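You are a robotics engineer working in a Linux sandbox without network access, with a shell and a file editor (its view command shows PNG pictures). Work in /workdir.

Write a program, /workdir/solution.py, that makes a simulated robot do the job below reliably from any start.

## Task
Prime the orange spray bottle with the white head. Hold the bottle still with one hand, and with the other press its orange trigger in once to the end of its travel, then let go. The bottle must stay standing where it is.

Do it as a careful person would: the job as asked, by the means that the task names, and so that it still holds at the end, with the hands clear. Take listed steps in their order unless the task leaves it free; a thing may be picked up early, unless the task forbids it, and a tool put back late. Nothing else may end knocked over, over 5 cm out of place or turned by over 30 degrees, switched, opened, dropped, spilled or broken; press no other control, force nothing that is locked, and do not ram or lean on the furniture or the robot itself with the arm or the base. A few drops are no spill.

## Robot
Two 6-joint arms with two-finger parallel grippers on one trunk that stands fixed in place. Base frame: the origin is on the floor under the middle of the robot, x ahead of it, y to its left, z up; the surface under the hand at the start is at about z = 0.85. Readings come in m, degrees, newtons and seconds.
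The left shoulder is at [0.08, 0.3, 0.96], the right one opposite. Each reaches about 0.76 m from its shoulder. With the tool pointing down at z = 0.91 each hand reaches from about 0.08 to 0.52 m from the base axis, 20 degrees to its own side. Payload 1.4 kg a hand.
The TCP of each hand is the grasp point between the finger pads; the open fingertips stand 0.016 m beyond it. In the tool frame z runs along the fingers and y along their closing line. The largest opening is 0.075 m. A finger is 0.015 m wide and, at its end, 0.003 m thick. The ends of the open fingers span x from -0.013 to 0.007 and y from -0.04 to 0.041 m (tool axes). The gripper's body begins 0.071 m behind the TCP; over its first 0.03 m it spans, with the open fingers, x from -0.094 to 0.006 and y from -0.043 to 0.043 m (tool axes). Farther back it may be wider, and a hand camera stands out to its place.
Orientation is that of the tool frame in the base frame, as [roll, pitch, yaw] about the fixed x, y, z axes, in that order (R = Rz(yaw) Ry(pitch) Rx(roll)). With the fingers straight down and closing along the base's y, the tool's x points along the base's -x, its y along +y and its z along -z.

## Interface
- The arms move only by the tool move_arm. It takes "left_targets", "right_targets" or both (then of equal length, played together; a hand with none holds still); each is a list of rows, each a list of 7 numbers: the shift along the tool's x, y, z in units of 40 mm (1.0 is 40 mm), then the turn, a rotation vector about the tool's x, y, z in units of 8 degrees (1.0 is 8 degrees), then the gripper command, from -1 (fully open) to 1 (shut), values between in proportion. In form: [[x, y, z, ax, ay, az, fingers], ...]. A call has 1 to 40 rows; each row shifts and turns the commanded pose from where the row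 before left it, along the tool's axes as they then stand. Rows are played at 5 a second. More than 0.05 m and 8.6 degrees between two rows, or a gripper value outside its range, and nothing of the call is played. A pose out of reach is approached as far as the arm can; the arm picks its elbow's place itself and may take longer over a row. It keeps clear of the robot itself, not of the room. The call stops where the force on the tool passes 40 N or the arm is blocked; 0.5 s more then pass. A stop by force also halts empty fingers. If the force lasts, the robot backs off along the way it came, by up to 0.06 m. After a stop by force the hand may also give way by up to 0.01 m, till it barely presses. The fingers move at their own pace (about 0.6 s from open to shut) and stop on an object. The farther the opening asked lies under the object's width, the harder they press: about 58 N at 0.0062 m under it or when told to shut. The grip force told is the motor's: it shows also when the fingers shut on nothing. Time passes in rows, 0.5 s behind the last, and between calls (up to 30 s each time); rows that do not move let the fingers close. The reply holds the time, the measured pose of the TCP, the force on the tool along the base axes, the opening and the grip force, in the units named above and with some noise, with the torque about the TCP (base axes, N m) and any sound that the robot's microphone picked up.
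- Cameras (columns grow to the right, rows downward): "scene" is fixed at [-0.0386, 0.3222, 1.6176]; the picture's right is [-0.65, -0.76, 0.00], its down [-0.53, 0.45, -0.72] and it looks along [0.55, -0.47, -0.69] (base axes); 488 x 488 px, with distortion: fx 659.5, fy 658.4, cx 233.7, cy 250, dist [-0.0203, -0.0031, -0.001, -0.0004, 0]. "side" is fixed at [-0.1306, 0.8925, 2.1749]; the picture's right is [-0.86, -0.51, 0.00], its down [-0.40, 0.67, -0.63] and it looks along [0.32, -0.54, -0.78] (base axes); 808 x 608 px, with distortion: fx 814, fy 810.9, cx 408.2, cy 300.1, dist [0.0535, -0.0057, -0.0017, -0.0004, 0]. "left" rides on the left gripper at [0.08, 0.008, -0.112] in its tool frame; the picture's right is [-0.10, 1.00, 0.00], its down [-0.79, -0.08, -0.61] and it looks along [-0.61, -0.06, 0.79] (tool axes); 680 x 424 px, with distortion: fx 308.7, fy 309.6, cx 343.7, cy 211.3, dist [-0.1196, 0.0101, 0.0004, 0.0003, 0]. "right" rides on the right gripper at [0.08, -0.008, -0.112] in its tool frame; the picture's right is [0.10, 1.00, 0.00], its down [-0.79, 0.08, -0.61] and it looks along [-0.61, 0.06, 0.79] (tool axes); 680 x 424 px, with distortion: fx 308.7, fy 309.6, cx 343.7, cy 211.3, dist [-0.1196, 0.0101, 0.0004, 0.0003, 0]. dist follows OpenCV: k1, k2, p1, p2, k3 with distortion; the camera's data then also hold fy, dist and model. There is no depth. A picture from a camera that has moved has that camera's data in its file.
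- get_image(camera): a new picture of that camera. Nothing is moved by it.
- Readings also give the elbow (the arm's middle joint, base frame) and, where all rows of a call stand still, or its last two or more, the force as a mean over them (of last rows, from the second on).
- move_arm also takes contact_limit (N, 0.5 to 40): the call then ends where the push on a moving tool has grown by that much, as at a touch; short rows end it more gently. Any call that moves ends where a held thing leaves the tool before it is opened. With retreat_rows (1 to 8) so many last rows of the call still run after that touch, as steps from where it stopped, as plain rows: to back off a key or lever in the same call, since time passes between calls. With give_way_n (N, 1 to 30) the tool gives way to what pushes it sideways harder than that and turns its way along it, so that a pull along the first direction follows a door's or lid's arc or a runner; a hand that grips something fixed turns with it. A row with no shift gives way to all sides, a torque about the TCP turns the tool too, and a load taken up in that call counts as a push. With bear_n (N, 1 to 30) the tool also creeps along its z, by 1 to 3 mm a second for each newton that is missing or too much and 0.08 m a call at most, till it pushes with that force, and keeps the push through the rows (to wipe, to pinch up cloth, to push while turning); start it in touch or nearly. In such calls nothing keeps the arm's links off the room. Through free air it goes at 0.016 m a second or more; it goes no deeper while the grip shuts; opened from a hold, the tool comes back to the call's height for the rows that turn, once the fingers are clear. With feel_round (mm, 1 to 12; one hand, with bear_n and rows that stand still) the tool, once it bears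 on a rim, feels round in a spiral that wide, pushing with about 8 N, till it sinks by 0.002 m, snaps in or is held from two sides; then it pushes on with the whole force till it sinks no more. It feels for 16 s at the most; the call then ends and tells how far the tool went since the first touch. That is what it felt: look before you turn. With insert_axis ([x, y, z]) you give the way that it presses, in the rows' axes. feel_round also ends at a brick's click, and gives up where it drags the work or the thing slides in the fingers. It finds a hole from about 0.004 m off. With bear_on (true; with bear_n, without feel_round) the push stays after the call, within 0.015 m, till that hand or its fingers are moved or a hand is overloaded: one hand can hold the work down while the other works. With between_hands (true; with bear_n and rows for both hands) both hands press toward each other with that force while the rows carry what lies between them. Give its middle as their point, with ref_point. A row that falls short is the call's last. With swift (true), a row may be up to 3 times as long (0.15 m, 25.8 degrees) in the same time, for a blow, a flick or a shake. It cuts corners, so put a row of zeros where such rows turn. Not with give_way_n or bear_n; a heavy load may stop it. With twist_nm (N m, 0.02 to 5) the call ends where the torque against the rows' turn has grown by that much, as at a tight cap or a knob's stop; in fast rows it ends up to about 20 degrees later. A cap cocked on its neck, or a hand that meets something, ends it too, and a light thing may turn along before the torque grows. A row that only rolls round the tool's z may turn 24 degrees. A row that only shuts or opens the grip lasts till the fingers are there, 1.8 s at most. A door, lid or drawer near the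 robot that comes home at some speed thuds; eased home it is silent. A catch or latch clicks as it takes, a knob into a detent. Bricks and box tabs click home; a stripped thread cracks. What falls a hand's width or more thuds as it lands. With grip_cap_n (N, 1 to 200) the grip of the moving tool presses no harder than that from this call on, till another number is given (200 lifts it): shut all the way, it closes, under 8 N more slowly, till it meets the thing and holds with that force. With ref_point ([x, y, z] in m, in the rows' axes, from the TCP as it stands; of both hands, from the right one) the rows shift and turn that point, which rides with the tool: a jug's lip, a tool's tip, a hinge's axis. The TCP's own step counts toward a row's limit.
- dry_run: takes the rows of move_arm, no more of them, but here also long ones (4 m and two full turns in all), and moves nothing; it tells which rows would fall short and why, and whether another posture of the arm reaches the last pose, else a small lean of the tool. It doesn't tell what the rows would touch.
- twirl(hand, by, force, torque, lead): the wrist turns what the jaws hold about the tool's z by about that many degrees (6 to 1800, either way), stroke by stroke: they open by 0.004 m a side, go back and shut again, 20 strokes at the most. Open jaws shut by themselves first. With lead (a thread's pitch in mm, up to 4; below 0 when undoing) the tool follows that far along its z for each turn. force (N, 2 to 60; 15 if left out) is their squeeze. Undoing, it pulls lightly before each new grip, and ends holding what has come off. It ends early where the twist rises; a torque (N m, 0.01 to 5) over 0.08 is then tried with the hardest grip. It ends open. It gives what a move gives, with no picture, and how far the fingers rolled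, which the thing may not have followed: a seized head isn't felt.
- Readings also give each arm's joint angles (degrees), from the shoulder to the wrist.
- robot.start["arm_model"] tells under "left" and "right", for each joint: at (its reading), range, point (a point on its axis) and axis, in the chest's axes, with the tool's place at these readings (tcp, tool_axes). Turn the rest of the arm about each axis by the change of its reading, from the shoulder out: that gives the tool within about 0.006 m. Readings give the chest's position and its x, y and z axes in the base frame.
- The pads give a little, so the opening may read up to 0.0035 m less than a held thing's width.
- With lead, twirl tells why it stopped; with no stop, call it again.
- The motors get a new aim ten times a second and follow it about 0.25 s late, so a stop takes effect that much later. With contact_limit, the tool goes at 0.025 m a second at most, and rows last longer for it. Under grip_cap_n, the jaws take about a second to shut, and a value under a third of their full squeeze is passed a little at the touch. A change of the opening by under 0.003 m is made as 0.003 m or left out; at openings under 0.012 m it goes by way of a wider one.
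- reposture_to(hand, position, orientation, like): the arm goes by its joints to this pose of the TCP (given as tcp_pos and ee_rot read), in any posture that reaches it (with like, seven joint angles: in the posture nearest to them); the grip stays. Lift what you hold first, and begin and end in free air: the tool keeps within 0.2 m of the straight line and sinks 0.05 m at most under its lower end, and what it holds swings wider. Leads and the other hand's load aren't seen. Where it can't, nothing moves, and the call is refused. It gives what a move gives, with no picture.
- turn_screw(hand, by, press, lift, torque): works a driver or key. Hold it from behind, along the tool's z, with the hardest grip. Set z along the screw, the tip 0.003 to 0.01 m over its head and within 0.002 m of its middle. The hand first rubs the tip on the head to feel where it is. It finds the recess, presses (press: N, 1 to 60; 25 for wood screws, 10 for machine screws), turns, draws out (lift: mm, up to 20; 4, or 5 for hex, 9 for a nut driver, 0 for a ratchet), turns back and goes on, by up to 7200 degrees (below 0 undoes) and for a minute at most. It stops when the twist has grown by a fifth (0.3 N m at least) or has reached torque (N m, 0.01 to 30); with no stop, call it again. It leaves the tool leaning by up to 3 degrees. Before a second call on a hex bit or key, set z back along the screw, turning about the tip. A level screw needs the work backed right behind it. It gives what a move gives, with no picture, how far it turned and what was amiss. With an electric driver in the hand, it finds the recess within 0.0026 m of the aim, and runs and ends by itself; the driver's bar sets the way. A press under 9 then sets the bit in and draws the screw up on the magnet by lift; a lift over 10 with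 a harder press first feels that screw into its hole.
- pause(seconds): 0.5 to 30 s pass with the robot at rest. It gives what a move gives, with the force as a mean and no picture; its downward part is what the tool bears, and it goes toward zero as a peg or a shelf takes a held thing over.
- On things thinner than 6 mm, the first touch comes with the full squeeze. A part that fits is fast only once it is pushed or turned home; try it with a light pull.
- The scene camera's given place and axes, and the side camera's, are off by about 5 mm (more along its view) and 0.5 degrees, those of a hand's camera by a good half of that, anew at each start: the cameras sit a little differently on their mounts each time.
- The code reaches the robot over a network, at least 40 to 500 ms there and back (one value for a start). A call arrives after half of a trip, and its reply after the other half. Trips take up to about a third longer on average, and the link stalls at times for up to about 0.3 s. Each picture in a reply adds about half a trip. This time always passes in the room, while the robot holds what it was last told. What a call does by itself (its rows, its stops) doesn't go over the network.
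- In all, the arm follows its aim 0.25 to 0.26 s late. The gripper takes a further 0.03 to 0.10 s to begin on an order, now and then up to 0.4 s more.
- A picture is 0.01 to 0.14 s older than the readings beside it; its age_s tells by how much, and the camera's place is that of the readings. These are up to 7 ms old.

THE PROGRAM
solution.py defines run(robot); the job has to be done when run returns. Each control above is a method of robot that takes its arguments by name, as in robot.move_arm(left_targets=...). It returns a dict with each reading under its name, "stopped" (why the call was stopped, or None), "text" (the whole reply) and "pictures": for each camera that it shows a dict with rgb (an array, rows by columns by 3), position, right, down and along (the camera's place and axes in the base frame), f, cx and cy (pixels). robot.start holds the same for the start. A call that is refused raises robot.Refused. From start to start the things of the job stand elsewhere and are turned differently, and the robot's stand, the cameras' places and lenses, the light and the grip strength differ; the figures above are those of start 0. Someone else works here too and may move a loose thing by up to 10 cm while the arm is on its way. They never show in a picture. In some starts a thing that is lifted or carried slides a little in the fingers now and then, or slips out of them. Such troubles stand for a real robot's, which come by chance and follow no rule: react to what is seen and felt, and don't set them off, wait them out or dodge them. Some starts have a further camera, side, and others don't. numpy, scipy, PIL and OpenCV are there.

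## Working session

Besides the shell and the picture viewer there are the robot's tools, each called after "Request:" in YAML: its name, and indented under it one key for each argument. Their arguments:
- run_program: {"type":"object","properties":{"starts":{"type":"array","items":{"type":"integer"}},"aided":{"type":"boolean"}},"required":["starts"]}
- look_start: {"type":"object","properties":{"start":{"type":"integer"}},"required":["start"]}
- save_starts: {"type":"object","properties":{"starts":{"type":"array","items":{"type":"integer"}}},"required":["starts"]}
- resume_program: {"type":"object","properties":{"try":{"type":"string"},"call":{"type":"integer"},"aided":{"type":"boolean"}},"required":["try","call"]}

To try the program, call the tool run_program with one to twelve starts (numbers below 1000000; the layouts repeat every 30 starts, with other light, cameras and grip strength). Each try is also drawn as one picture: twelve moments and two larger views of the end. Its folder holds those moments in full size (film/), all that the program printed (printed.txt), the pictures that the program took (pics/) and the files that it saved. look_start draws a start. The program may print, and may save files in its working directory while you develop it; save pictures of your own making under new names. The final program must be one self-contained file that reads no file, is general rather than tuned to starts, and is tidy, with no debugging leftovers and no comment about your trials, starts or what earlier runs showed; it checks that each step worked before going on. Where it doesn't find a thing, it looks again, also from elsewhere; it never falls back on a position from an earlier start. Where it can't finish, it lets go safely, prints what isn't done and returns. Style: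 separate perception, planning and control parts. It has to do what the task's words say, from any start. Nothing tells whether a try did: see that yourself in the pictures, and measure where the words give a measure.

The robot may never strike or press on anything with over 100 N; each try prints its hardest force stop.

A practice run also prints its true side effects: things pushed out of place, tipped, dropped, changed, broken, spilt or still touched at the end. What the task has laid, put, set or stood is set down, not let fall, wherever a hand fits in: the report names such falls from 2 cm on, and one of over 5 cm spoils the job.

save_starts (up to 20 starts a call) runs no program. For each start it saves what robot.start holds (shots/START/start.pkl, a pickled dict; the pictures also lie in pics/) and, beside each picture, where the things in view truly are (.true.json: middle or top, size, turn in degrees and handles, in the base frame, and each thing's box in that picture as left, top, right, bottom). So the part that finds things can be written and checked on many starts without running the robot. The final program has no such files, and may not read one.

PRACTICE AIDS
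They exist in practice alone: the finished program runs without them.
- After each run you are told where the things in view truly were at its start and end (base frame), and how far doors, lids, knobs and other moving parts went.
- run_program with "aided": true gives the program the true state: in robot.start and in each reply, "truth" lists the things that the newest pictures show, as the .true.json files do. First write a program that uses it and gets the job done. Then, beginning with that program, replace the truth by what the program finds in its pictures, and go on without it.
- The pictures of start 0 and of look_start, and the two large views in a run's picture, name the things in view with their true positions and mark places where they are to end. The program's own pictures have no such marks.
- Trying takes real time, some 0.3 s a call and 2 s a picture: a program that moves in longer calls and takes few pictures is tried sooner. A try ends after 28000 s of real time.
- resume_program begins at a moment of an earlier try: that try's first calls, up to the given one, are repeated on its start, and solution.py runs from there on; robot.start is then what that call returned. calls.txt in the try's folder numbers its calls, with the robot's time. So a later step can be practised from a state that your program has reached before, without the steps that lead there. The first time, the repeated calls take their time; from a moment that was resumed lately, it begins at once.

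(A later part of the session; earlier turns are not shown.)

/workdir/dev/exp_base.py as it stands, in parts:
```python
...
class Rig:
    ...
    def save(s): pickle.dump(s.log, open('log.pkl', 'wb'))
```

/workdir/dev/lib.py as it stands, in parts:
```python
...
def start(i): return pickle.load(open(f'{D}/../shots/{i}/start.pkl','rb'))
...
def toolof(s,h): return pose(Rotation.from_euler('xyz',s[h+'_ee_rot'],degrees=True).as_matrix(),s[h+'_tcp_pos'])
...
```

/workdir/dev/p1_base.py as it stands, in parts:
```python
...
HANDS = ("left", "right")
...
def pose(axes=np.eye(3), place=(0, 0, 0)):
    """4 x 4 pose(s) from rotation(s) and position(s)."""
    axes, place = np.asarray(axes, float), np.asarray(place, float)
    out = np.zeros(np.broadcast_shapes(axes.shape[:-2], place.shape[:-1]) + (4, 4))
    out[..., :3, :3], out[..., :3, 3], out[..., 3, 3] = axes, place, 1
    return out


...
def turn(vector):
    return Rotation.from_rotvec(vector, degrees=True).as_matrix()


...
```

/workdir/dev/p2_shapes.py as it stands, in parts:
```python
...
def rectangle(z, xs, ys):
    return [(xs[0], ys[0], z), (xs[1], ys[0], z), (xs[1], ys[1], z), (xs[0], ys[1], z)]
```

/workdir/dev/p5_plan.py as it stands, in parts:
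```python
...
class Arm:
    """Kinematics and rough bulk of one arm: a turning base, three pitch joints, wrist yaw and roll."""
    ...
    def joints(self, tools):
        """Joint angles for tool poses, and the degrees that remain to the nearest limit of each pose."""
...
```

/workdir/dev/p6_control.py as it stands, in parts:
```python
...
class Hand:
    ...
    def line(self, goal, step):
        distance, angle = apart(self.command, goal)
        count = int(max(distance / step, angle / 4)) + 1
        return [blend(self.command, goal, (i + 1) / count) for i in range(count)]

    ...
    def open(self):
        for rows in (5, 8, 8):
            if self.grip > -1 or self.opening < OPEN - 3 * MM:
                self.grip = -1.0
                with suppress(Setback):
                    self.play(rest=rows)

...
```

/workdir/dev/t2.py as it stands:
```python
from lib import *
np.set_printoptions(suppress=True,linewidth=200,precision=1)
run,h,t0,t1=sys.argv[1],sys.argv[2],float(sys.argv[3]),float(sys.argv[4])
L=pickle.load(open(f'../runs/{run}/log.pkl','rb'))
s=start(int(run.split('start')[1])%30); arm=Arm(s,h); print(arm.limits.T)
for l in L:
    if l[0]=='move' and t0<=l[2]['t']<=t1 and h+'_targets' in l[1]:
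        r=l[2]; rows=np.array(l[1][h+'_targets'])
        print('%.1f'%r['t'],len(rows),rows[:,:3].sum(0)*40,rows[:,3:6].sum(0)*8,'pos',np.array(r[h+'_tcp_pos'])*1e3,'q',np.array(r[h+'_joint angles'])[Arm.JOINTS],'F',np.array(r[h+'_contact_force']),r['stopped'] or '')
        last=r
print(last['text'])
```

Request:
run_program:
  starts: [23,24,25,26,27,28,29,41]
  aided: true

```text
start 23: the program ran to its end; ended at 104 s after 56 calls; force stops 0; side effects: none; picture: runs/011_start23/film.png
truly, at the start (base frame, m): bike degreaser bottle middle [0.452, 0.059, 0.962], turned 83.0 degrees; bike degreaser bottle trigger middle [0.448, 0.028, 1.03], turned to -0.0 degrees (shut 0.0, open 20.0); nail brush middle [0.57, -0.37, 0.867], turned -5.0 degrees; wiring harness middle [0.595, 0.289, 0.857], turned 163.0 degrees; lock ring middle [0.6, -0.28, 0.9], turned -90.0 degrees; yellow harness brake connector middle [0.599, 0.239, 0.865], turned -60.0 degrees; microfibre cloth middle [0.43, -0.512, 0.853], its own corners [[0.32, -0.417, 0.854], [0.335, -0.619, 0.853], [0.539, -0.607, 0.855], [0.526, -0.402, 0.856]], 100% lying open; blue-ringed harness throttle connector middle [0.609, 0.253, 0.868], turned -80.0 degrees; harness cable middle [0.64, 0.269, 0.859]; harness main connector middle [0.644, 0.238, 0.856], turned 56.0 degrees; right brake handle middle [0.663, 0.156, 0.862], turned to -0.0 degrees (shut 0.0, open 22.0); right brake lever middle [0.725, 0.18, 0.865], turned -90.0 degrees; charging plug middle [0.68, -0.503, 0.856], turned 97.0 degrees; brake lever lead middle [0.699, 0.108, 0.855]; brake lever lead middle [0.743, 0.172, 0.855]; left brake lever middle [0.702, 0.102, 0.865], turned -90.0 degrees
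truly, at the end (base frame, m): bike degreaser bottle middle [0.453, 0.057, 0.962], turned 83.0 degrees; bike degreaser bottle trigger middle [0.45, 0.027, 1.03], turned to -0.0 degrees (shut 0.0, open 20.0); microfibre cloth middle [0.43, -0.512, 0.853], its own corners [[0.32, -0.417, 0.854], [0.335, -0.619, 0.853], [0.539, -0.607, 0.855], [0.526, -0.402, 0.856]], 100% lying open; nail brush middle [0.57, -0.37, 0.867], turned -5.0 degrees; lock ring middle [0.6, -0.28, 0.9], turned -90.0 degrees; wiring harness middle [0.595, 0.289, 0.857], turned 163.0 degrees; blue-ringed harness throttle connector middle [0.609, 0.253, 0.868], turned -80.0 degrees; yellow harness brake connector middle [0.599, 0.239, 0.865], turned -60.0 degrees; harness cable middle [0.64, 0.269, 0.859]; charging plug middle [0.68, -0.503, 0.856], turned 97.0 degrees; right brake handle middle [0.663, 0.156, 0.862], turned to -0.0 degrees (shut 0.0, open 22.0); sponge middle [0.53, -0.68, 0.866]
truly, parts that move: bike degreaser bottle trigger turns from 0 (shut) to 20 (open) degrees: -0 at the start, -0 to 20 on the way, -0 at the end; right brake handle turns from 0 (shut) to 22 (open) degrees: -0 at the start, -0 to -0 on the way, -0 at the end; left brake handle turns from 0 (shut) to 22 (open) degrees: -0 at the start, -0 to -0 on the way, -0 at the end
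SHUT left 30 0.0238 ; SHUT right 30 0.0505 click; seen 19.0; The bottle is primed.
cpu 29, t 102, min support 0.80

start 24: the program ran to its end; ended at 123 s after 53 calls; force stops 0; side effects: none; picture: runs/011_start24/film.png
truly, at the start (base frame, m): bike degreaser bottle middle [0.56, 0.257, 0.962], turned 49.0 degrees; bike degreaser bottle trigger middle [0.54, 0.234, 1.03], turned to -0.0 degrees (shut 0.0, open 20.0); microfibre cloth middle [0.53, -0.512, 0.853], its own corners [[0.42, -0.417, 0.854], [0.435, -0.619, 0.853], [0.639, -0.607, 0.855], [0.626, -0.402, 0.856]], 100% lying open; nail brush middle [0.67, -0.37, 0.867], turned -5.0 degrees; wiring harness middle [0.695, 0.289, 0.857], turned 163.0 degrees; lock ring middle [0.7, -0.28, 0.9], turned -90.0 degrees; yellow harness brake connector middle [0.699, 0.239, 0.865], turned -60.0 degrees; yellow-ringed harness brake connector middle [0.707, 0.278, 0.864], turned -121.0 degrees; blue-ringed harness throttle connector middle [0.709, 0.253, 0.868], turned -80.0 degrees; green harness display connector middle [0.72, 0.251, 0.876], turned -59.0 degrees; harness branch middle [0.729, 0.299, 0.869]; harness branch middle [0.732, 0.294, 0.865]; harness branch middle [0.733, 0.297, 0.858]; harness branch middle [0.739, 0.29, 0.859]; harness cable middle [0.74, 0.269, 0.859]; harness main connector middle [0.744, 0.238, 0.856], turned 56.0 degrees
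truly, at the end (base frame, m): bike degreaser bottle middle [0.561, 0.256, 0.962], turned 49.0 degrees; bike degreaser bottle trigger middle [0.541, 0.233, 1.03], turned to -0.0 degrees (shut 0.0, open 20.0); microfibre cloth middle [0.53, -0.512, 0.853], its own corners [[0.42, -0.417, 0.854], [0.435, -0.619, 0.853], [0.639, -0.607, 0.855], [0.626, -0.402, 0.856]], 100% lying open; nail brush middle [0.67, -0.37, 0.867], turned -5.0 degrees; lock ring middle [0.7, -0.28, 0.9], turned -90.0 degrees; wiring harness middle [0.695, 0.289, 0.857], turned 163.0 degrees; yellow-ringed harness brake connector middle [0.707, 0.278, 0.864], turned -121.0 degrees; yellow harness brake connector middle [0.699, 0.239, 0.865], turned -60.0 degrees; blue-ringed harness throttle connector middle [0.709, 0.253, 0.868], turned -80.0 degrees; green harness display connector middle [0.72, 0.251, 0.876], turned -59.0 degrees; harness branch middle [0.729, 0.299, 0.869]; harness branch middle [0.732, 0.294, 0.865]; harness branch middle [0.733, 0.297, 0.858]; harness branch middle [0.739, 0.29, 0.859]; harness cable middle [0.74, 0.269, 0.859]
truly, parts that move: bike degreaser bottle trigger turns from 0 (shut) to 20 (open) degrees: -0 at the start, -0 to 20 on the way, -0 at the end; right brake handle turns from 0 (shut) to 22 (open) degrees: -0 at the start, -0 to -0 on the way, -0 at the end; left brake handle turns from 0 (shut) to 22 (open) degrees: -0 at the start, -0 to -0 on the way, -0 at the end; right barrel adjuster turns from 0 (shut) to 1800 (open) degrees: 0 at the start, 0 to 0 on the way, 0 at the end
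SHUT right 30 0.0239 ; SHUT left 30 0.0466 click; seen 20.0; The bottle is primed.
cpu 34, t 120, min support 0.84

start 25: the program ran to its end; ended at 132 s after 58 calls; force stops 0; side effects: none; picture: runs/011_start25/film.png
truly, at the start (base frame, m): bike degreaser bottle middle [0.558, -0.001, 0.962], turned 34.0 degrees; bike degreaser bottle trigger middle [0.532, -0.018, 1.03], turned to -0.0 degrees (shut 0.0, open 20.0); microfibre cloth middle [0.48, -0.512, 0.853], its own corners [[0.37, -0.417, 0.854], [0.385, -0.619, 0.853], [0.589, -0.607, 0.855], [0.576, -0.402, 0.856]], 100% lying open; nail brush middle [0.62, -0.37, 0.867], turned -5.0 degrees; wiring harness middle [0.645, 0.289, 0.857], turned 163.0 degrees; lock ring middle [0.65, -0.28, 0.9], turned -90.0 degrees; yellow-ringed harness brake connector middle [0.657, 0.278, 0.864], turned -121.0 degrees; yellow harness brake connector middle [0.649, 0.239, 0.865], turned -60.0 degrees; blue-ringed harness throttle connector middle [0.659, 0.253, 0.868], turned -80.0 degrees; green harness display connector middle [0.67, 0.251, 0.876], turned -59.0 degrees; harness branch middle [0.679, 0.299, 0.869]; harness branch middle [0.682, 0.294, 0.865]; harness branch middle [0.683, 0.297, 0.858]; harness branch middle [0.689, 0.29, 0.859]; harness cable middle [0.69, 0.269, 0.859]; harness main connector middle [0.694, 0.238, 0.856], turned 56.0 degrees
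truly, at the end (base frame, m): bike degreaser bottle middle [0.559, 0.0, 0.962], turned 33.0 degrees; bike degreaser bottle trigger middle [0.533, -0.017, 1.03], turned to -0.0 degrees (shut 0.0, open 20.0); microfibre cloth middle [0.48, -0.512, 0.853], its own corners [[0.37, -0.417, 0.854], [0.385, -0.619, 0.853], [0.589, -0.607, 0.855], [0.576, -0.402, 0.856]], 100% lying open; nail brush middle [0.62, -0.37, 0.867], turned -5.0 degrees; lock ring middle [0.65, -0.28, 0.9], turned -90.0 degrees; wiring harness middle [0.645, 0.289, 0.857], turned 163.0 degrees; yellow-ringed harness brake connector middle [0.657, 0.278, 0.864], turned -121.0 degrees; yellow harness brake connector middle [0.649, 0.239, 0.865], turned -60.0 degrees; blue-ringed harness throttle connector middle [0.659, 0.253, 0.868], turned -80.0 degrees; green harness display connector middle [0.67, 0.251, 0.876], turned -59.0 degrees; harness branch middle [0.679, 0.299, 0.869]; harness branch middle [0.682, 0.294, 0.865]; harness branch middle [0.683, 0.297, 0.858]; harness branch middle [0.689, 0.29, 0.859]; harness cable middle [0.69, 0.269, 0.859]; harness main connector middle [0.694, 0.238, 0.856], turned 56.0 degrees
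truly, parts that move: bike degreaser bottle trigger turns from 0 (shut) to 20 (open) degrees: -0 at the start, -0 to 20 on the way, -0 at the end; right brake handle turns from 0 (shut) to 22 (open) degrees: -0 at the start, -0 to -0 on the way, -0 at the end; left brake handle turns from 0 (shut) to 22 (open) degrees: -0 at the start, -0 to -0 on the way, -0 at the end; left barrel adjuster turns from 0 (shut) to 1800 (open) degrees: 0 at the start, 0 to 0 on the way, 0 at the end
SHUT right 30 0.0239 ; SHUT left 30 0.0488 click; seen 20.0; The bottle is primed.
cpu 34, t 130, min support 0.83

start 26: the program ran to its end; ended at 104 s after 56 calls; force stops 0; side effects: none; picture: runs/011_start26/film.png
truly, at the start (base frame, m): bike degreaser bottle middle [0.467, 0.042, 0.962], turned -160.0 degrees; bike degreaser bottle trigger middle [0.496, 0.052, 1.03], turned to -0.0 degrees (shut 0.0, open 20.0); microfibre cloth middle [0.48, -0.462, 0.853], its own corners [[0.37, -0.367, 0.854], [0.385, -0.569, 0.853], [0.589, -0.557, 0.855], [0.576, -0.352, 0.856]], 100% lying open; nail brush middle [0.62, -0.32, 0.867], turned -5.0 degrees; yellow harness brake connector middle [0.649, 0.289, 0.865], turned -60.0 degrees; wiring harness middle [0.645, 0.339, 0.857], turned 163.0 degrees; lock ring middle [0.65, -0.23, 0.9], turned -90.0 degrees; yellow-ringed harness brake connector middle [0.657, 0.328, 0.864], turned -121.0 degrees; blue-ringed harness throttle connector middle [0.659, 0.303, 0.868], turned -80.0 degrees; green harness display connector middle [0.67, 0.301, 0.876], turned -59.0 degrees; harness cable middle [0.69, 0.319, 0.859]; harness branch middle [0.689, 0.34, 0.859]; harness main connector middle [0.694, 0.288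, 0.856], turned 56.0 degrees; right brake handle middle [0.713, 0.206, 0.862], turned to -0.0 degrees (shut 0.0, open 22.0); charging plug middle [0.73, -0.453, 0.856], turned 97.0 degrees; sponge middle [0.58, -0.63, 0.866]
truly, at the end (base frame, m): bike degreaser bottle middle [0.467, 0.043, 0.962], turned -160.0 degrees; bike degreaser bottle trigger middle [0.495, 0.053, 1.03], turned to -0.0 degrees (shut 0.0, open 20.0); microfibre cloth middle [0.48, -0.462, 0.853], its own corners [[0.37, -0.367, 0.854], [0.385, -0.569, 0.853], [0.589, -0.557, 0.855], [0.576, -0.352, 0.856]], 100% lying open; nail brush middle [0.62, -0.32, 0.867], turned -5.0 degrees; lock ring middle [0.65, -0.23, 0.9], turned -90.0 degrees; wiring harness middle [0.645, 0.339, 0.857], turned 163.0 degrees; yellow harness brake connector middle [0.649, 0.289, 0.865], turned -60.0 degrees; yellow-ringed harness brake connector middle [0.657, 0.328, 0.864], turned -121.0 degrees; blue-ringed harness throttle connector middle [0.659, 0.303, 0.868], turned -80.0 degrees; green harness display connector middle [0.67, 0.301, 0.876], turned -59.0 degrees; harness branch middle [0.679, 0.349, 0.869]; harness branch middle [0.682, 0.344, 0.865]; harness branch middle [0.683, 0.347, 0.858]; harness branch middle [0.689, 0.34, 0.859]; harness cable middle [0.69, 0.319, 0.859]; sponge middle [0.58, -0.63, 0.866]
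truly, parts that move: bike degreaser bottle trigger turns from 0 (shut) to 20 (open) degrees: -0 at the start, -0 to 20 on the way, -0 at the end; right brake handle turns from 0 (shut) to 22 (open) degrees: -0 at the start, -0 to -0 on the way, -0 at the end; left brake handle turns from 0 (shut) to 22 (open) degrees: -0 at the start, -0 to -0 on the way, -0 at the end; left barrel adjuster turns from 0 (shut) to 1800 (open) degrees: 0 at the start, 0 to 0 on the way, 0 at the end
SHUT right 30 0.0239 ; SHUT left 30 0.0485 click; seen 19.0; The bottle is primed.
cpu 31, t 103, min support 0.58

start 27: the program ran to its end; ended at 105 s after 50 calls; force stops 0; side effects: none; picture: runs/011_start27/film.png
truly, at the start (base frame, m): bike degreaser bottle middle [0.462, 0.149, 0.962], turned 51.0 degrees; bike degreaser bottle trigger middle [0.442, 0.126, 1.03], turned to -0.0 degrees (shut 0.0, open 20.0); microfibre cloth middle [0.53, -0.562, 0.853], its own corners [[0.42, -0.467, 0.854], [0.435, -0.669, 0.853], [0.639, -0.657, 0.855], [0.626, -0.452, 0.856]], 100% lying open; nail brush middle [0.67, -0.42, 0.867], turned -5.0 degrees; lock ring middle [0.7, -0.33, 0.9], turned -90.0 degrees; wiring harness middle [0.695, 0.239, 0.857], turned 163.0 degrees; yellow-ringed harness brake connector middle [0.707, 0.228, 0.864], turned -121.0 degrees; yellow harness brake connector middle [0.699, 0.189, 0.865], turned -60.0 degrees; blue-ringed harness throttle connector middle [0.709, 0.203, 0.868], turned -80.0 degrees; green harness display connector middle [0.72, 0.201, 0.876], turned -59.0 degrees; harness branch middle [0.729, 0.249, 0.869]; harness branch middle [0.732, 0.244, 0.865]; harness branch middle [0.733, 0.247, 0.858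]; harness branch middle [0.739, 0.24, 0.859]; harness cable middle [0.74, 0.219, 0.859]; harness main connector middle [0.744, 0.188, 0.856], turned 56.0 degrees
truly, at the end (base frame, m): bike degreaser bottle middle [0.462, 0.15, 0.962], turned 51.0 degrees; bike degreaser bottle trigger middle [0.443, 0.126, 1.03], turned to -0.0 degrees (shut 0.0, open 20.0); microfibre cloth middle [0.53, -0.562, 0.853], its own corners [[0.42, -0.467, 0.854], [0.435, -0.669, 0.853], [0.639, -0.657, 0.855], [0.626, -0.452, 0.856]], 100% lying open; nail brush middle [0.67, -0.42, 0.867], turned -5.0 degrees; lock ring middle [0.7, -0.33, 0.9], turned -90.0 degrees; wiring harness middle [0.695, 0.239, 0.857], turned 163.0 degrees; yellow-ringed harness brake connector middle [0.707, 0.228, 0.864], turned -121.0 degrees; yellow harness brake connector middle [0.699, 0.189, 0.865], turned -60.0 degrees; blue-ringed harness throttle connector middle [0.709, 0.203, 0.868], turned -80.0 degrees; harness branch middle [0.729, 0.249, 0.869]; green harness display connector middle [0.72, 0.201, 0.876], turned -59.0 degrees; harness branch middle [0.732, 0.244, 0.865]; harness branch middle [0.733, 0.247, 0.858]; harness branch middle [0.739, 0.24, 0.859]
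truly, parts that move: bike degreaser bottle trigger turns from 0 (shut) to 20 (open) degrees: -0 at the start, -0 to 20 on the way, -0 at the end; right brake handle turns from 0 (shut) to 22 (open) degrees: -0 at the start, -0 to -0 on the way, -0 at the end; left brake handle turns from 0 (shut) to 22 (open) degrees: -0 at the start, -0 to -0 on the way, -0 at the end
SHUT right 30 0.0238 ; SHUT left 30 0.0514 click; seen 20.0; The bottle is primed.
cpu 36, t 104, min support 0.86

start 28: the program ran to its end; ended at 101 s after 54 calls; force stops 0; side effects: none; picture: runs/011_start28/film.png
truly, at the start (base frame, m): bike degreaser bottle middle [0.577, -0.143, 0.962], turned -158.0 degrees; bike degreaser bottle trigger middle [0.605, -0.132, 1.03], turned to -0.0 degrees (shut 0.0, open 20.0); microfibre cloth middle [0.48, -0.512, 0.853], its own corners [[0.37, -0.417, 0.854], [0.385, -0.619, 0.853], [0.589, -0.607, 0.855], [0.576, -0.402, 0.856]], 100% lying open; nail brush middle [0.62, -0.37, 0.867], turned -5.0 degrees; wiring harness middle [0.645, 0.289, 0.857], turned 163.0 degrees; lock ring middle [0.65, -0.28, 0.9], turned -90.0 degrees; yellow-ringed harness brake connector middle [0.657, 0.278, 0.864], turned -121.0 degrees; yellow harness brake connector middle [0.649, 0.239, 0.865], turned -60.0 degrees; blue-ringed harness throttle connector middle [0.659, 0.253, 0.868], turned -80.0 degrees; green harness display connector middle [0.67, 0.251, 0.876], turned -59.0 degrees; harness branch middle [0.679, 0.299, 0.869]; harness branch middle [0.682, 0.294, 0.865]; harness branch middle [0.683, 0.297, 0.858]; harness branch middle [0.689, 0.29, 0.859]; harness cable middle [0.69, 0.269, 0.859]; harness main connector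 middle [0.694, 0.238, 0.856], turned 56.0 degrees
truly, at the end (base frame, m): bike degreaser bottle middle [0.578, -0.143, 0.962], turned -159.0 degrees; bike degreaser bottle trigger middle [0.607, -0.131, 1.03], turned to -0.0 degrees (shut 0.0, open 20.0); microfibre cloth middle [0.48, -0.512, 0.853], its own corners [[0.37, -0.417, 0.854], [0.385, -0.619, 0.853], [0.589, -0.607, 0.855], [0.576, -0.402, 0.856]], 100% lying open; nail brush middle [0.62, -0.37, 0.867], turned -5.0 degrees; lock ring middle [0.65, -0.28, 0.9], turned -90.0 degrees; wiring harness middle [0.645, 0.289, 0.857], turned 163.0 degrees; yellow-ringed harness brake connector middle [0.657, 0.278, 0.864], turned -121.0 degrees; yellow harness brake connector middle [0.649, 0.239, 0.865], turned -60.0 degrees; blue-ringed harness throttle connector middle [0.659, 0.253, 0.868], turned -80.0 degrees; green harness display connector middle [0.67, 0.251, 0.876], turned -59.0 degrees; harness branch middle [0.679, 0.299, 0.869]; harness branch middle [0.682, 0.294, 0.865]; harness branch middle [0.683, 0.297, 0.858]; harness branch middle [0.689, 0.29, 0.859]; harness cable middle [0.69, 0.269, 0.859]; harness main connector middle [0.694, 0.238, 0.856], turned 56.0 degrees
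truly, parts that move: bike degreaser bottle trigger turns from 0 (shut) to 20 (open) degrees: -0 at the start, -0 to 20 on the way, -0 at the end; left brake handle turns from 0 (shut) to 22 (open) degrees: -0 at the start, -0 to -0 on the way, -0 at the end; right brake handle turns from 0 (shut) to 22 (open) degrees: -0 at the start, -0 to -0 on the way, -0 at the end; left barrel adjuster turns from 0 (shut) to 1800 (open) degrees: 0 at the start, 0 to 0 on the way, 0 at the end
SHUT right 30 0.0239 ; SHUT left 30 0.0508 click; seen 20.0; The bottle is primed.
cpu 29, t 99, min support 0.86

start 29: the program ran to its end; ended at 133 s after 83 calls; force stops 0; side effects: none; picture: runs/011_start29/film.png
truly, at the start (base frame, m): bike degreaser bottle middle [0.576, 0.24, 0.962], turned -33.0 degrees; bike degreaser bottle trigger middle [0.55, 0.256, 1.03], turned to -0.0 degrees (shut 0.0, open 20.0); microfibre cloth middle [0.53, -0.562, 0.853], its own corners [[0.42, -0.467, 0.854], [0.435, -0.669, 0.853], [0.639, -0.657, 0.855], [0.626, -0.452, 0.856]], 100% lying open; nail brush middle [0.67, -0.42, 0.867], turned -5.0 degrees; lock ring middle [0.7, -0.33, 0.9], turned -90.0 degrees; wiring harness middle [0.695, 0.239, 0.857], turned 163.0 degrees; yellow-ringed harness brake connector middle [0.707, 0.228, 0.864], turned -121.0 degrees; yellow harness brake connector middle [0.699, 0.189, 0.865], turned -60.0 degrees; blue-ringed harness throttle connector middle [0.709, 0.203, 0.868], turned -80.0 degrees; green harness display connector middle [0.72, 0.201, 0.876], turned -59.0 degrees; harness branch middle [0.729, 0.249, 0.869]; harness branch middle [0.732, 0.244, 0.865]; harness branch middle [0.733, 0.247, 0.858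]; harness branch middle [0.739, 0.24, 0.859]; harness cable middle [0.74, 0.219, 0.859]
truly, at the end (base frame, m): bike degreaser bottle middle [0.58, 0.244, 0.962], turned -33.0 degrees; bike degreaser bottle trigger middle [0.554, 0.26, 1.03], turned to -0.0 degrees (shut 0.0, open 20.0); microfibre cloth middle [0.53, -0.562, 0.853], its own corners [[0.42, -0.467, 0.854], [0.435, -0.669, 0.853], [0.639, -0.657, 0.855], [0.626, -0.452, 0.856]], 100% lying open; nail brush middle [0.67, -0.42, 0.867], turned -5.0 degrees; lock ring middle [0.7, -0.33, 0.9], turned -90.0 degrees; wiring harness middle [0.695, 0.239, 0.857], turned 163.0 degrees; yellow-ringed harness brake connector middle [0.707, 0.228, 0.864], turned -121.0 degrees; yellow harness brake connector middle [0.699, 0.189, 0.865], turned -60.0 degrees; blue-ringed harness throttle connector middle [0.709, 0.203, 0.868], turned -80.0 degrees; harness branch middle [0.729, 0.249, 0.869]; green harness display connector middle [0.72, 0.201, 0.876], turned -59.0 degrees
truly, parts that move: bike degreaser bottle trigger turns from 0 (shut) to 20 (open) degrees: -0 at the start, -0 to 20 on the way, -0 at the end; right brake handle turns from 0 (shut) to 22 (open) degrees: -0 at the start, -0 to -0 on the way, -0 at the end; left brake handle turns from 0 (shut) to 22 (open) degrees: -0 at the start, -0 to -0 on the way, -0 at the end; right barrel adjuster turns from 0 (shut) to 1800 (open) degrees: 0 at the start, 0 to 0 on the way, 0 at the end
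SHUT left 30 0.024 ; MOVED t=82 ([0.576, 0.239, 0.962], -33.0, 0, -0.0) -> ([0.578, 0.244, 0.963], -32.0, 1, -0.0)
SHUT right 30 0.0495 click; seen 20.0; The bottle is primed.
cpu 31, t 131, min support 0.75

start 41: the program ran to its end; ended at 109 s after 57 calls; force stops 0; side effects: none; picture: runs/011_start41/film.png
truly, at the start (base frame, m): bike degreaser bottle middle [0.622, -0.061, 0.962], turned 90.0 degrees; bike degreaser bottle trigger middle [0.622, -0.092, 1.03], turned to -0.0 degrees (shut 0.0, open 20.0); microfibre cloth middle [0.53, -0.512, 0.853], its own corners [[0.42, -0.417, 0.854], [0.435, -0.619, 0.853], [0.639, -0.607, 0.855], [0.626, -0.402, 0.856]], 100% lying open; nail brush middle [0.67, -0.37, 0.867], turned -5.0 degrees; wiring harness middle [0.695, 0.289, 0.857], turned 163.0 degrees; lock ring middle [0.7, -0.28, 0.9], turned -90.0 degrees; yellow harness brake connector middle [0.699, 0.239, 0.865], turned -60.0 degrees; yellow-ringed harness brake connector middle [0.707, 0.278, 0.864], turned -121.0 degrees; blue-ringed harness throttle connector middle [0.709, 0.253, 0.868], turned -80.0 degrees; green harness display connector middle [0.72, 0.251, 0.876], turned -59.0 degrees; harness branch middle [0.729, 0.299, 0.869]; harness branch middle [0.732, 0.294, 0.865]; harness branch middle [0.733, 0.297, 0.858]; harness branch middle [0.739, 0.29, 0.859]; harness cable middle [0.74, 0.269, 0.859]; harness main connector middle [0.744, 0.238, 0.856], turned 56.0 degrees
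truly, at the end (base frame, m): bike degreaser bottle middle [0.624, -0.062, 0.962], turned 95.0 degrees; bike degreaser bottle trigger middle [0.626, -0.092, 1.03], turned to -0.0 degrees (shut 0.0, open 20.0); microfibre cloth middle [0.53, -0.512, 0.853], its own corners [[0.42, -0.417, 0.854], [0.435, -0.619, 0.853], [0.639, -0.607, 0.855], [0.626, -0.402, 0.856]], 100% lying open; nail brush middle [0.67, -0.37, 0.867], turned -5.0 degrees; lock ring middle [0.7, -0.28, 0.9], turned -90.0 degrees; wiring harness middle [0.695, 0.289, 0.857], turned 163.0 degrees; yellow-ringed harness brake connector middle [0.707, 0.278, 0.864], turned -121.0 degrees; yellow harness brake connector middle [0.699, 0.239, 0.865], turned -60.0 degrees; blue-ringed harness throttle connector middle [0.709, 0.253, 0.868], turned -80.0 degrees; green harness display connector middle [0.72, 0.251, 0.876], turned -59.0 degrees; harness branch middle [0.729, 0.299, 0.869]; harness branch middle [0.732, 0.294, 0.865]; harness branch middle [0.733, 0.297, 0.858]; harness branch middle [0.739, 0.29, 0.859]; harness cable middle [0.74, 0.269, 0.859]
truly, parts that move: bike degreaser bottle trigger turns from 0 (shut) to 20 (open) degrees: -0 at the start, -0 to 20 on the way, -0 at the end; left brake handle turns from 0 (shut) to 22 (open) degrees: -0 at the start, -0 to -0 on the way, -0 at the end; right brake handle turns from 0 (shut) to 22 (open) degrees: -0 at the start, -0 to -0 on the way, -0 at the end; left barrel adjuster turns from 0 (shut) to 1800 (open) degrees: 0 at the start, 0 to 0 on the way, 0 at the end
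SHUT left 30 0.0242 ; SHUT right 30 0.0521 click; seen 19.0; The bottle is primed.
cpu 29, t 107, min support 0.75
```

```bash
cd /workdir/dev; sed -n '/SHUT left/,/SHUT right/p' ../runs/011_start29/detail.txt | cut -c1-170; python t2.py 011_start29 right 68 98 | head -40 | cut -c1-170; grep -v reach ../runs/011_start26/detail.txt | cut -c1-170 | sed -n 3,20p
```

```text
SHUT left (30,) 0.024 28.6
 54.8 look right sup 0.82 like 0.64  d [-0.8  1.9  0.5] [ 1.  -0.2  1. ]  sd [1.1 1.5 0.3 2.2] | hd -94 p 18 r   0 at [ 37.  165.9 217. ]
      TRUTH t=57.7 ([0.576, 0.239, 0.962], -33.0, 0, -0.0)
        reach t=57.7 right 7 [-4.6 -3.5  1.6  0.2 -0.7 -0. ]
 57.7 look right sup 0.96 like 0.61  d [-1.7 -0.8  4. ] [ 1.1 -0.3 -0.3]  sd [0.8 1.1 0.4 1.4] | hd -92 p 12 r  -0 at [ 24.2 115.  168.4]
        reach t=60.2 right 7 [-0.1  0.8  0.2  0.7  0.4  0.2]
 60.2 look right sup 0.90 like 0.56  d [ 0.2  0.6 -0.3] [0.  0.  0.1]  sd [0.6 0.9 0.3 1.1] | hd -91 p 12 r  -0 at [ 18.8 111.2 179.1]
        reach t=62.5 right 4 [-3.3  3.3  2.2  0.6 -1.2  0.1]
 62.5 look right sup 0.92 like 0.49  d [ 3.8 -1.3  2.3] [-0.2 -0.  -0.8]  sd [0.5 0.8 0.4 0.8] | hd -91 p  6 r  -0 at [ 10.1  78.9 154.7]
        reach t=64.0 right 4 [ 2.7 -1.8 -0.9  0.2  0.2  0.4]
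 64.0 look right sup 0.91 like 0.50  d [-0.8  0.1  0.1] [-0.2  0.  -0.2]  sd [0.6 0.8 0.5 0.7] | hd -92 p  5 r  -0 at [ 20.5  73.5 162.5]
        reach t=65.9 right 3 [-1.4  1.4 -0.9  0.1 -0.2  0.3]
 65.9 look right sup 0.86 like 0.29  d [1.1 0.  1.3] [-0.6 -0.1 -0.5]  sd [0.4 0.7 0.6 0.6] | hd -91 p  1 r  -0 at [ 14.3  47.9 143.8]
        reach t=70.7 right (2.0, 1.8, 2.5) [ 0.6  0.3 -1.1  0.1  0.5  0.4]
 70.7 look right sup 0.83 like 0.25  d [0.4 0.1 1. ] [-0.1  0.  -0.2]  sd [0.3 0.5 0.6 0.5] | hd -92 p -0 r  -0 at [ 15.9  30.3 145.7]
        reach t=76.3 right (2.0, 1.8, 2.5) [-2.6 -0.1  0.4  0.5 -0.7  0.2]
 76.3 look right sup 0.86 like 0.20  d [0.1 0.2 1.5] [-0.2  0.  -0.2]  sd [0.3 0.4 0.5 0.5] | hd -91 p  1 r  -0 at [ 16.1  15.8 141.9]
        reach t=80.7 right (2.0, 1.8, 2.5) [ 0.   0.5 -0.6 -0.2 -0.   0.2]
 80.7 look right sup 0.87 like 0.23  d [ 0.1 -0.1  0.2] [-0.1  0.  -0. ]  sd [0.3 0.4 0.5 0.5] | hd -92 p  0 r  -0 at [ 15.5  14.9 145.9]
      TRUTH t=82.2 ([0.578, 0.244, 0.963], -32.0, 1, -0.0)
        reach t=86.5 right (2.0, 1.8, 2.5) [ 2.4  0.8 -1.   0.1  0.7  0.2]
 86.5 look right sup 0.83 like 0.23  d [ 0.4 -4.3 -0.3] [-0.6 -0.1  0.1]  sd [0.3 0.4 0.5 0.5] | hd -92 p -0 r  -0 at [ 14.5   7.  148.8]
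      TRUTH t=90.2 ([0.578, 0.243, 0.963], -32.0, 1, 20.0)
SHUT right (30,) 0.0495 26.6
[[-148.  -88.    2.  -88.    2. -118.]
 [ 173.  118.  175.   88.  178.  118.]]
68.6 2 [ 3.7 -0.  -1. ] [ 0.   0.6 -0. ] pos [564.5 223.  995.5] q [ 43.3  58.   58.7 -25.9  78.2  -0.2] F [0.4 0.4 2.2] 
69.7 2 [ 4.  -0.   0.1] [ 0.   0.7 -0. ] pos [565.3 222.4 992.2] q [ 43.4  58.2  58.7 -25.6  78.5  -0.3] F [-5.  -5.4  2.5] 
70.7 2 [ 1.5 -0.   0. ] [0. 0. 0.] pos [564.9 222.6 990.8] q [ 43.4  58.3  58.7 -25.6  78.6  -0.3] F [-0.7 -1.8  1.6] 
72.2 3 [-0.3  0.  14.9] [0. 0. 0.] pos [572.5 233.8 984.5] q [ 43.7  63.1  50.3 -21.4  78.7  -0.3] F [-11.6 -11.5   0.7] 
73.2 2 [-4.6  0.  -0.1] [0. 0. 0.] pos [573.1 234.2 987.3] q [ 43.7  63.2  49.5 -20.5  78.7  -0.3] F [-0.9 -1.5 -0.6] 
74.2 2 [-2.5  0.  -0. ] [0. 0. 0.] pos [572.9 234.3 986.5] q [ 43.7  63.2  49.4 -20.2  78.7  -0.3] F [-4.8 -5.1 -0.7] 
75.3 2 [-3.1  0.  -0. ] [0. 0. 0.] pos [572.4 234.7 986.2] q [ 43.7  63.2  49.2 -19.8  78.8  -0.3] F [-4.9 -4.4 -1.4] 
76.3 2 [-3.3  0.  -0. ] [-0.  -0.6  0. ] pos [572.6 234.8 988. ] q [ 43.7  63.2  49.  -19.6  78.8  -0.2] F [-1.5 -2.  -0.1] 
77.6 2 [-4.1  0.   0. ] [ 0.7 -0.9 -0. ] pos [573.3 234.9 989.1] q [ 43.9  63.1  49.1 -19.9  79.8  -0.2] F [ 2.5  1.1 -0.1] 
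78.6 2 [-2.2  0.   0. ] [0. 0. 0.] pos [573.4 234.8 989.3] q [ 43.9  63.1  49.1 -19.9  79.8  -0.2] F [ 1.9  1.7 -1.2] 
79.6 2 [-2.1  0.   0. ] [0. 0. 0.] pos [573.6 235.  989.6] q [ 43.9  63.2  48.7 -19.5  79.8  -0.2] F [-1.6 -2.4 -2.1] 
80.7 2 [-1.9  0.   0. ] [-0.  -0.5  0. ] pos [573.6 235.4 992.1] q [ 43.9  63.1  48.9 -20.2  79.8  -0.1] F [2.2 0.7 0. ] 
82.2 3 [ 0.2  0.  11.5] [0. 0. 0.] pos [ 578.5  242.2 1005.6] q [ 44.1  65.9  41.2 -16.   79.9   0. ] F [-5.2 -7.1  0.5] 
83.4 3 [10.2 -0.   2.4] [0. 0. 0.] pos [580.7 244.8 994.9] q [ 44.1  67.8  39.5 -16.2  79.9   0. ] F [-5.2 -5.2 -0.3] 
84.4 2 [ 2.2 -0.  -0. ] [0. 0. 0.] pos [580.5 245.3 996.8] q [ 44.1  67.8  39.7 -16.7  79.9   0. ] F [-3.7 -4.5  1.4] 
85.5 2 [ 3.7 -0.   0. ] [ 0.   0.7 -0. ] pos [581.2 245.8 994.7] q [ 44.1  68.2  39.1 -16.4  79.9   0.1] F [-5.9 -5.2  0.1] 
86.5 2 [ 2.1 -0.  -1. ] [ 0.   0.5 -0. ] pos [581.1 245.4 994.3] q [ 44.1  68.   39.6 -16.7  79.9   0. ] F [0.  0.1 1.1] 
90.2 8 [0. 0. 0.] [0. 0. 0.] pos [583.8 242.8 992.5] q [ 44.   68.   39.7 -16.6  80.6  -1.4] F [ 1.  -1.3  0.7] 
92.5 5 [0. 0. 0.] [0. 0. 0.] pos [578.2 247.7 991.2] q [ 44.4  68.1  39.5 -16.1  80.1  -0.9] F [-1.9 -2.7  0. ] 
93.7 3 [  0.   -3.5 -12.7] [-0.   0.   0.8] pos [576.5 235.4 973. ] q [ 43.8  65.1  48.5 -20.8  80.    0.3] F [ 5.7  5.5 -1.2] 
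94.9 3 [-14.2   2.    0.2] [-0.  -0.7 -0. ] pos [574.4 235.8 983.6] q [ 43.9  63.9  48.7 -20.2  79.9   0.7] F [ 4.3  4.3 -0.7] 
95.9 2 [-6.3  0.   0.1] [-0.  -0.5 -0.7] pos [574.6 235.9 985.2] q [ 43.9  63.9  48.5 -20.1  79.9   0.6] F [ 0.8 -0.2 -2.3] 
96.9 2 [-5.1 -0.   0.1] [-0.   0.  -0.6] pos [575.1 236.4 991.7] q [ 43.9  63.9  47.1 -18.7  79.8   0. ] F [-0.1  0.1 -2.5] 
t: 96.9
left_tcp_pos: [0.5609, 0.253, 1.0562]
left_ee_rot: [-176.8, 46.0, 150.4]
left_contact_force: [-1.8, -0.5, 0.5]
left_torque: [-0.02, 0.01, 0.02]
left_opening: 0.024
left_finger_force: 27.8
left_joint angles: [-0.7, 25.9, 0.0, 63.6, 50.0, 65.8, -22.5]
left_elbow: [0.195, 0.302, 1.1971]
right_tcp_pos: [0.5751, 0.2364, 0.9917]
right_ee_rot: [169.3, 87.8, -136.7]
right_contact_force: [-0.1, 0.1, -2.5]
right_torque: [0.08, 0.0, 0.02]
right_opening: 0.0746
right_finger_force: 0.1
PLAN 0.18 squeezer left hd-116 p 30 r 180 at [ 11.4  -9.9 160.8] | hold hd   0 p 10 r   0 at [  8.1   0.  210.4]
 30.4 look left  sup 0.90 like 0.77  d [ 6.2 -6.2  7. ] [-1.9  3.6 -1. ]  sd [0.2 0.7 0.5 0.6] | hd-103 p 23 r-175 at [ 35.6 113.8 208.7]
 37.2 look right sup 0.93 like 0.68  d [ 1.5 18.9  9.3] [ 6.1 -0.9  1.2]  sd [2.7 1.4 0.8 0.8] | hd  -5 p 30 r  -7 at [-131.1   -7.2  263.6]
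 37.2 look left  sup 0.90 like 0.77  d [0.1 0.  0.1] [0.1 0.1 0. ]  sd [0.2 0.6 0.4 0.5] | hd-103 p 23 r-175 at [ 35.6 113.8 208.4]
PLAN 0.17 squeezer left hd-116 p 30 r 180 at [ 11.4  -9.9 160.8] | hold hd   0 p 10 r   0 at [  8.1   0.  210.4]
 40.5 look right sup 0.83 like 0.64  d [-1.6 -6.9  4.4] [-0.2 -0.3  0.2]  sd [1.5 0.7 0.3 0.8] | hd  -1 p 22 r  -0 at [-82.1   6.9 241.8]
 42.6 look right sup 0.90 like 0.64  d [-1.1 -4.7  2.8] [-0.7 -1.1  0.6]  sd [1.  0.4 0.3 0.6] | hd  -0 p 16 r   1 at [-40.4   5.1 225.1]
 44.4 look right sup 0.90 like 0.49  d [-0.2 -3.6  0.9] [-0.2 -0.8 -0.1]  sd [0.7 0.3 0.4 0.5] | hd   0 p 11 r  -0 at [-10.    5.1 211.4]
 47.5 look right sup 0.90 like 0.58  d [ 0.4 -0.3  1.7] [ 0.1 -0.3  0.2]  sd [0.6 0.3 0.3 0.4] | hd  -0 p 10 r  -0 at [-11.   -0.6 210.9]
 50.0 look right sup 0.84 like 0.52  d [-0.6 -1.2 -1.3] [-0.3 -0.2  0. ]  sd [0.5 0.2 0.3 0.4] | hd  -0 p 10 r   0 at [  7.4   0.5 211. ]
SHUT right (30,) 0.0239 26.8
 54.5 look left  sup 0.87 like 0.82  d [ 0.1 -0.2 -1. ] [ 0.2  0.1 -0.7]  sd [0.2 0.9 0.7 0.7] | hd-103 p 23 r-175 at [ 34.  114.6 209.2]
 56.7 look left  sup 0.91 like 0.77  d [1.  1.3 0.6] [ 0.3 -0.1  0.6]  sd [0.2 0.7 0.6 0.6] | hd-111 p 23 r 179 at [ 38.1  74.9 192.2]
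 59.3 look left  sup 0.75 like 0.75  d [-0.8  1.3 -0.6] [-1.3 -0.2 -0.6]  sd [0.2 0.6 0.7 0.6] | hd-113 p 28 r 179 at [ 32.6  45.  192.2]
 60.8 look left  sup 0.58 like 0.78  d [ 0.1  0.7 -2.1] [-0.   0.3 -2.1]  sd [0.2 0.5 0.8 0.6] | hd-114 p 30 r-180 at [ 26.9  24.7 185. ]
 63.2 look left  sup 0.68 like 0.70  d [0.7 0.5 0.8] [1.4 0.4 1.8]  sd [0.2 0.4 0.9 0.6] | hd-117 p 30 r-179 at [ 21.9  11.8 174.7]
 66.3 look left  sup 0.71 like 0.74  d [ 0.1  1.5 -0.3] [ 0.4 -0.3  0.3]  sd [0.2 0.3 0.7 0.5] | hd-116 p 29 r 180 at [ 15.5  -2.5 165.4]
 68.3 look left  sup 0.83 like 0.77  d [ 0.2  0.  -1. ] [ 0.3 -0.1 -0.2]  sd [0.2 0.3 0.6 0.4] | hd-116 p 29 r 179 at [ 11.7 -10.4 160.7]
```

```bash
cd /workdir/dev; cat > t_fric.py <<'E'
from lib import *
np.set_printoptions(suppress=True,linewidth=200,precision=2)
def moves(run):
    L=pickle.load(open(f'{D}/../runs/{run}/log.pkl','rb')); n=int(run.split('start')[1])
    s=start(n%30); out={h:[] for h in HANDS}; arms={h:Arm(s,h) for h in HANDS}
    first=[l for l in L if l[0]=='move'][0][2]
    cmd={h:toolof(s,h) for h in HANDS}; prev={h:arms[h].joints(cmd[h])[0] for h in HANDS}
    if n>=40: return None
    for l in L:
        if l[0]!='move': continue
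        for h in HANDS:
            if h+'_targets' in l[1]:
                qs=[]
                for r in l[1][h+'_targets']:
                    cmd[h]=cmd[h]@pose(turn(np.array(r[3:6])*8),np.array(r[:3])*.04); qs.append(arms[h].joints(cmd[h])[0])
                q=arms[h].joints(toolof(l[2],h))[0]
                out[h].append(dict(t=l[2]['t'],qc=qs[-1],qs=np.array(qs),q=q,dq=q-prev[h],grip=r[6],F=l[2][h+'_contact_force'])); prev[h]=q
    return out
if __name__=='__main__':
    import PIL.ImageDraw
    runs=[os.path.basename(r) for r in sorted(glob.glob('../runs/01[01]_*')) if not r.endswith('41')]
    W=260; im=Image.new('RGB',(W*6,W*4),'white'); d=ImageDraw.Draw(im)
    for k,(run,h) in enumerate([('011_start29','right'),('011_start29','left'),('010_start14','right'),('010_start19','left')]):
        M=[m for m in moves(run)[h] if m['grip']<0]
        for j in range(6):
            d.rectangle([j*W,k*W,j*W+W,k*W+W],outline='black'); d.line([j*W+W/2,k*W,j*W+W/2,k*W+W],fill='grey')
            for y in range(-3,4): d.line([j*W,k*W+W/2-y*40,j*W+W,k*W+W/2-y*40],fill=(200,200,200) if y else 'grey')
            for i,m in enumerate(M):
                x=j*W+W/2+np.arcsinh(m['dq'][j]*3)*22; y=k*W+W/2-(m['qc']-m['q'])[j]*40; c=int(255*i/len(M))
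                d.ellipse([x-3,y-3,x+3,y+3],fill=(c,0,255-c))
            d.text((j*W+3,k*W+3),f'{run} {h} j{j}',fill='black')
    im.save('m1.png')
    for run in runs:
        for h in HANDS:
            M=[m for m in moves(run)[h][2:-1] if m['grip']<0]; e=np.array([m['qc']-m['q'] for m in M]); dq=np.array([m['dq'] for m in M])
            up=[e[dq[:,j]>.5,j] for j in range(6)]; dn=[e[dq[:,j]<-.5,j] for j in range(6)]
            print(run,'%-5s'%h,'half',np.array([(u.mean()-v.mean())/2 if len(u) and len(v) else np.nan for u,v in zip(up,dn)]),'mid',np.array([(u.mean()+v.mean())/2 if len(u) and len(v) else np.nan for u,v in zip(up,dn)]),'sd',np.array([np.r_[u-u.mean(),v-v.mean()].std() if len(u) and len(v) else np.nan for u,v in zip(up,dn)]))
E
python t_fric.py
```

```text
010_start14 left  half [0.16 0.66 0.44 0.49 0.26 0.26] mid [-0.02 -0.   -0.24 -0.14 -0.    0.06] sd [0.05 0.19 0.19 0.08 0.16 0.15]
010_start14 right half [0.16 0.95 0.37 0.49 0.21 0.28] mid [ 0.03  0.02 -0.24  0.01  0.09  0.12] sd [0.07 0.15 0.34 0.34 0.16 0.08]
010_start16 left  half [0.32 0.57 0.39 0.65 0.07 0.32] mid [ 0.05 -0.03 -0.14 -0.16  0.21 -0.05] sd [0.1  0.19 0.15 0.32 0.19 0.06]
010_start16 right half [0.12 0.56 0.36 0.6  0.27 0.29] mid [ 0.09 -0.1  -0.03 -0.22  0.19  0.  ] sd [0.06 0.18 0.44 0.32 0.11 0.22]
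010_start17 left  half [0.2  0.52 0.29 0.24 0.51 0.18] mid [-0.02 -0.07 -0.2   0.18 -0.16 -0.18] sd [0.07 0.13 0.24 0.26 0.17 0.2 ]
010_start17 right half [0.21 0.79 0.39 0.59 0.29 0.39] mid [ 0.02 -0.05 -0.29  0.2   0.05 -0.07] sd [0.07 0.14 0.22 0.25 0.2  0.06]
010_start18 left  half [0.23 0.54 0.38 0.41 0.42 0.28] mid [ 0.06  0.05 -0.29  0.14 -0.06  0.05] sd [0.05 0.17 0.55 0.32 0.09 0.14]
010_start18 right half [0.14 0.73 0.49 0.5  0.14 0.34] mid [-0.03 -0.1  -0.14  0.12 -0.12  0.  ] sd [0.04 0.12 0.14 0.29 0.08 0.11]
010_start19 left  half [0.22 0.69 0.45 0.54 0.3  0.3 ] mid [-0.02  0.08 -0.39  0.24 -0.02  0.09] sd [0.07 0.16 0.25 0.45 0.16 0.24]
010_start19 right half [0.18 0.77 0.3  0.47 0.25 0.27] mid [ 0.03 -0.03 -0.2  -0.04  0.34  0.09] sd [0.07 0.08 0.31 0.25 0.1  0.16]
010_start20 left  half [0.19 0.82 0.32 0.06 0.28 0.37] mid [ 0.03  0.07 -0.22  0.06  0.19 -0.09] sd [0.05 0.12 0.4  0.4  0.21 0.1 ]
010_start20 right half [0.18 0.68 0.43 0.32 0.47 0.28] mid [-0.01 -0.08  0.1  -0.2  -0.03  0.11] sd [0.05 0.13 0.15 0.28 0.11 0.42]
010_start21 left  half [0.07 0.43 0.48 0.51 0.22 0.06] mid [-0.17 -0.24  0.2  -0.18 -0.18 -0.17] sd [0.04 0.22 0.44 0.37 0.11 0.  ]
010_start21 right half [0.19 0.76 0.5  0.68 0.38 0.34] mid [-0.01 -0.03 -0.12  0.07 -0.05 -0.12] sd [0.08 0.14 0.25 0.29 0.24 0.2 ]
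010_start22 left  half [0.24 0.37 0.64 0.5  0.42 0.3 ] mid [ 0.09 -0.13 -0.06 -0.12  0.1  -0.25] sd [0.12 0.21 0.36 0.66 0.17 0.47]
010_start22 right half [0.26 1.04 0.56 0.17 0.52 0.19] mid [ 0.08 -0.03 -0.2   0.11  0.01  0.15] sd [0.08 0.32 0.61 0.55 0.1  0.5 ]
011_start23 left  half [ 0.19  0.58  0.35 -0.04  0.59  0.03] mid [-0.08  0.03 -0.14  0.29 -0.27 -0.41] sd [0.07 0.22 0.32 0.43 0.11 0.31]
011_start23 right half [0.26 0.46 0.45 0.42 0.34 0.32] mid [-0.06  0.02 -0.32  0.14 -0.07  0.14] sd [0.06 0.19 0.13 0.32 0.2  0.15]
011_start24 left  half [0.22 0.61 0.39 0.38 0.3  0.36] mid [-0.04 -0.09 -0.05  0.18  0.01 -0.04] sd [0.11 0.27 0.28 0.66 0.11 0.42]
011_start24 right half [ nan 0.87 0.44 0.49 0.17  nan] mid [  nan  0.07 -0.18  0.22 -0.26   nan] sd [ nan 0.13 0.44 0.26 0.    nan]
011_start25 left  half [0.25 0.7  0.53 0.65 0.2  0.37] mid [-0.03 -0.02 -0.19  0.14 -0.   -0.12] sd [0.04 0.15 0.2  0.21 0.17 0.15]
011_start25 right half [ nan 0.52 0.24 0.62 0.31 0.38] mid [  nan -0.07 -0.06 -0.17  0.08 -0.21] sd [ nan 0.18 0.49 0.39 0.   0.  ]
011_start26 left  half [0.27 0.8  0.36 0.02 0.7  0.03] mid [ 0.03 -0.06 -0.12  0.02 -0.08 -0.07] sd [0.08 0.3  0.46 0.55 0.11 0.53]
011_start26 right half [0.17 0.63 0.44 0.35 0.28 0.23] mid [ 0.01 -0.11  0.03 -0.16 -0.06 -0.11] sd [0.07 0.13 0.18 0.33 0.22 0.12]
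011_start27 left  half [0.2  0.44 0.58 0.48 0.24 0.34] mid [ 0.01 -0.03 -0.14  0.1   0.13  0.09] sd [0.16 0.22 0.11 0.19 0.33 0.1 ]
011_start27 right half [0.28 0.56 0.34 0.46 0.52 0.45] mid [ 0.02 -0.04 -0.2   0.16  0.02 -0.1 ] sd [0.   0.21 0.24 0.21 0.04 0.  ]
011_start28 left  half [0.23 0.94 0.38 0.44 0.23 0.42] mid [-0.   -0.17 -0.06  0.04  0.01 -0.03] sd [0.04 0.18 0.24 0.34 0.11 0.15]
011_start28 right half [0.11 0.47 0.45 0.38 0.23 0.18] mid [ 0.   -0.11 -0.06  0.01  0.21 -0.11] sd [0.06 0.28 0.22 0.2  0.   0.  ]
011_start29 left  half [0.2  0.73 0.29 0.31 0.34 0.24] mid [ 0.03 -0.04 -0.09 -0.07 -0.06  0.01] sd [0.08 0.14 0.36 0.24 0.29 0.1 ]
011_start29 right half [0.17 0.91 0.34 0.48 0.28 0.39] mid [-0.02  0.09 -0.49  0.17  0.05  0.17] sd [0.06 0.24 0.48 0.39 0.21 0.15]
```

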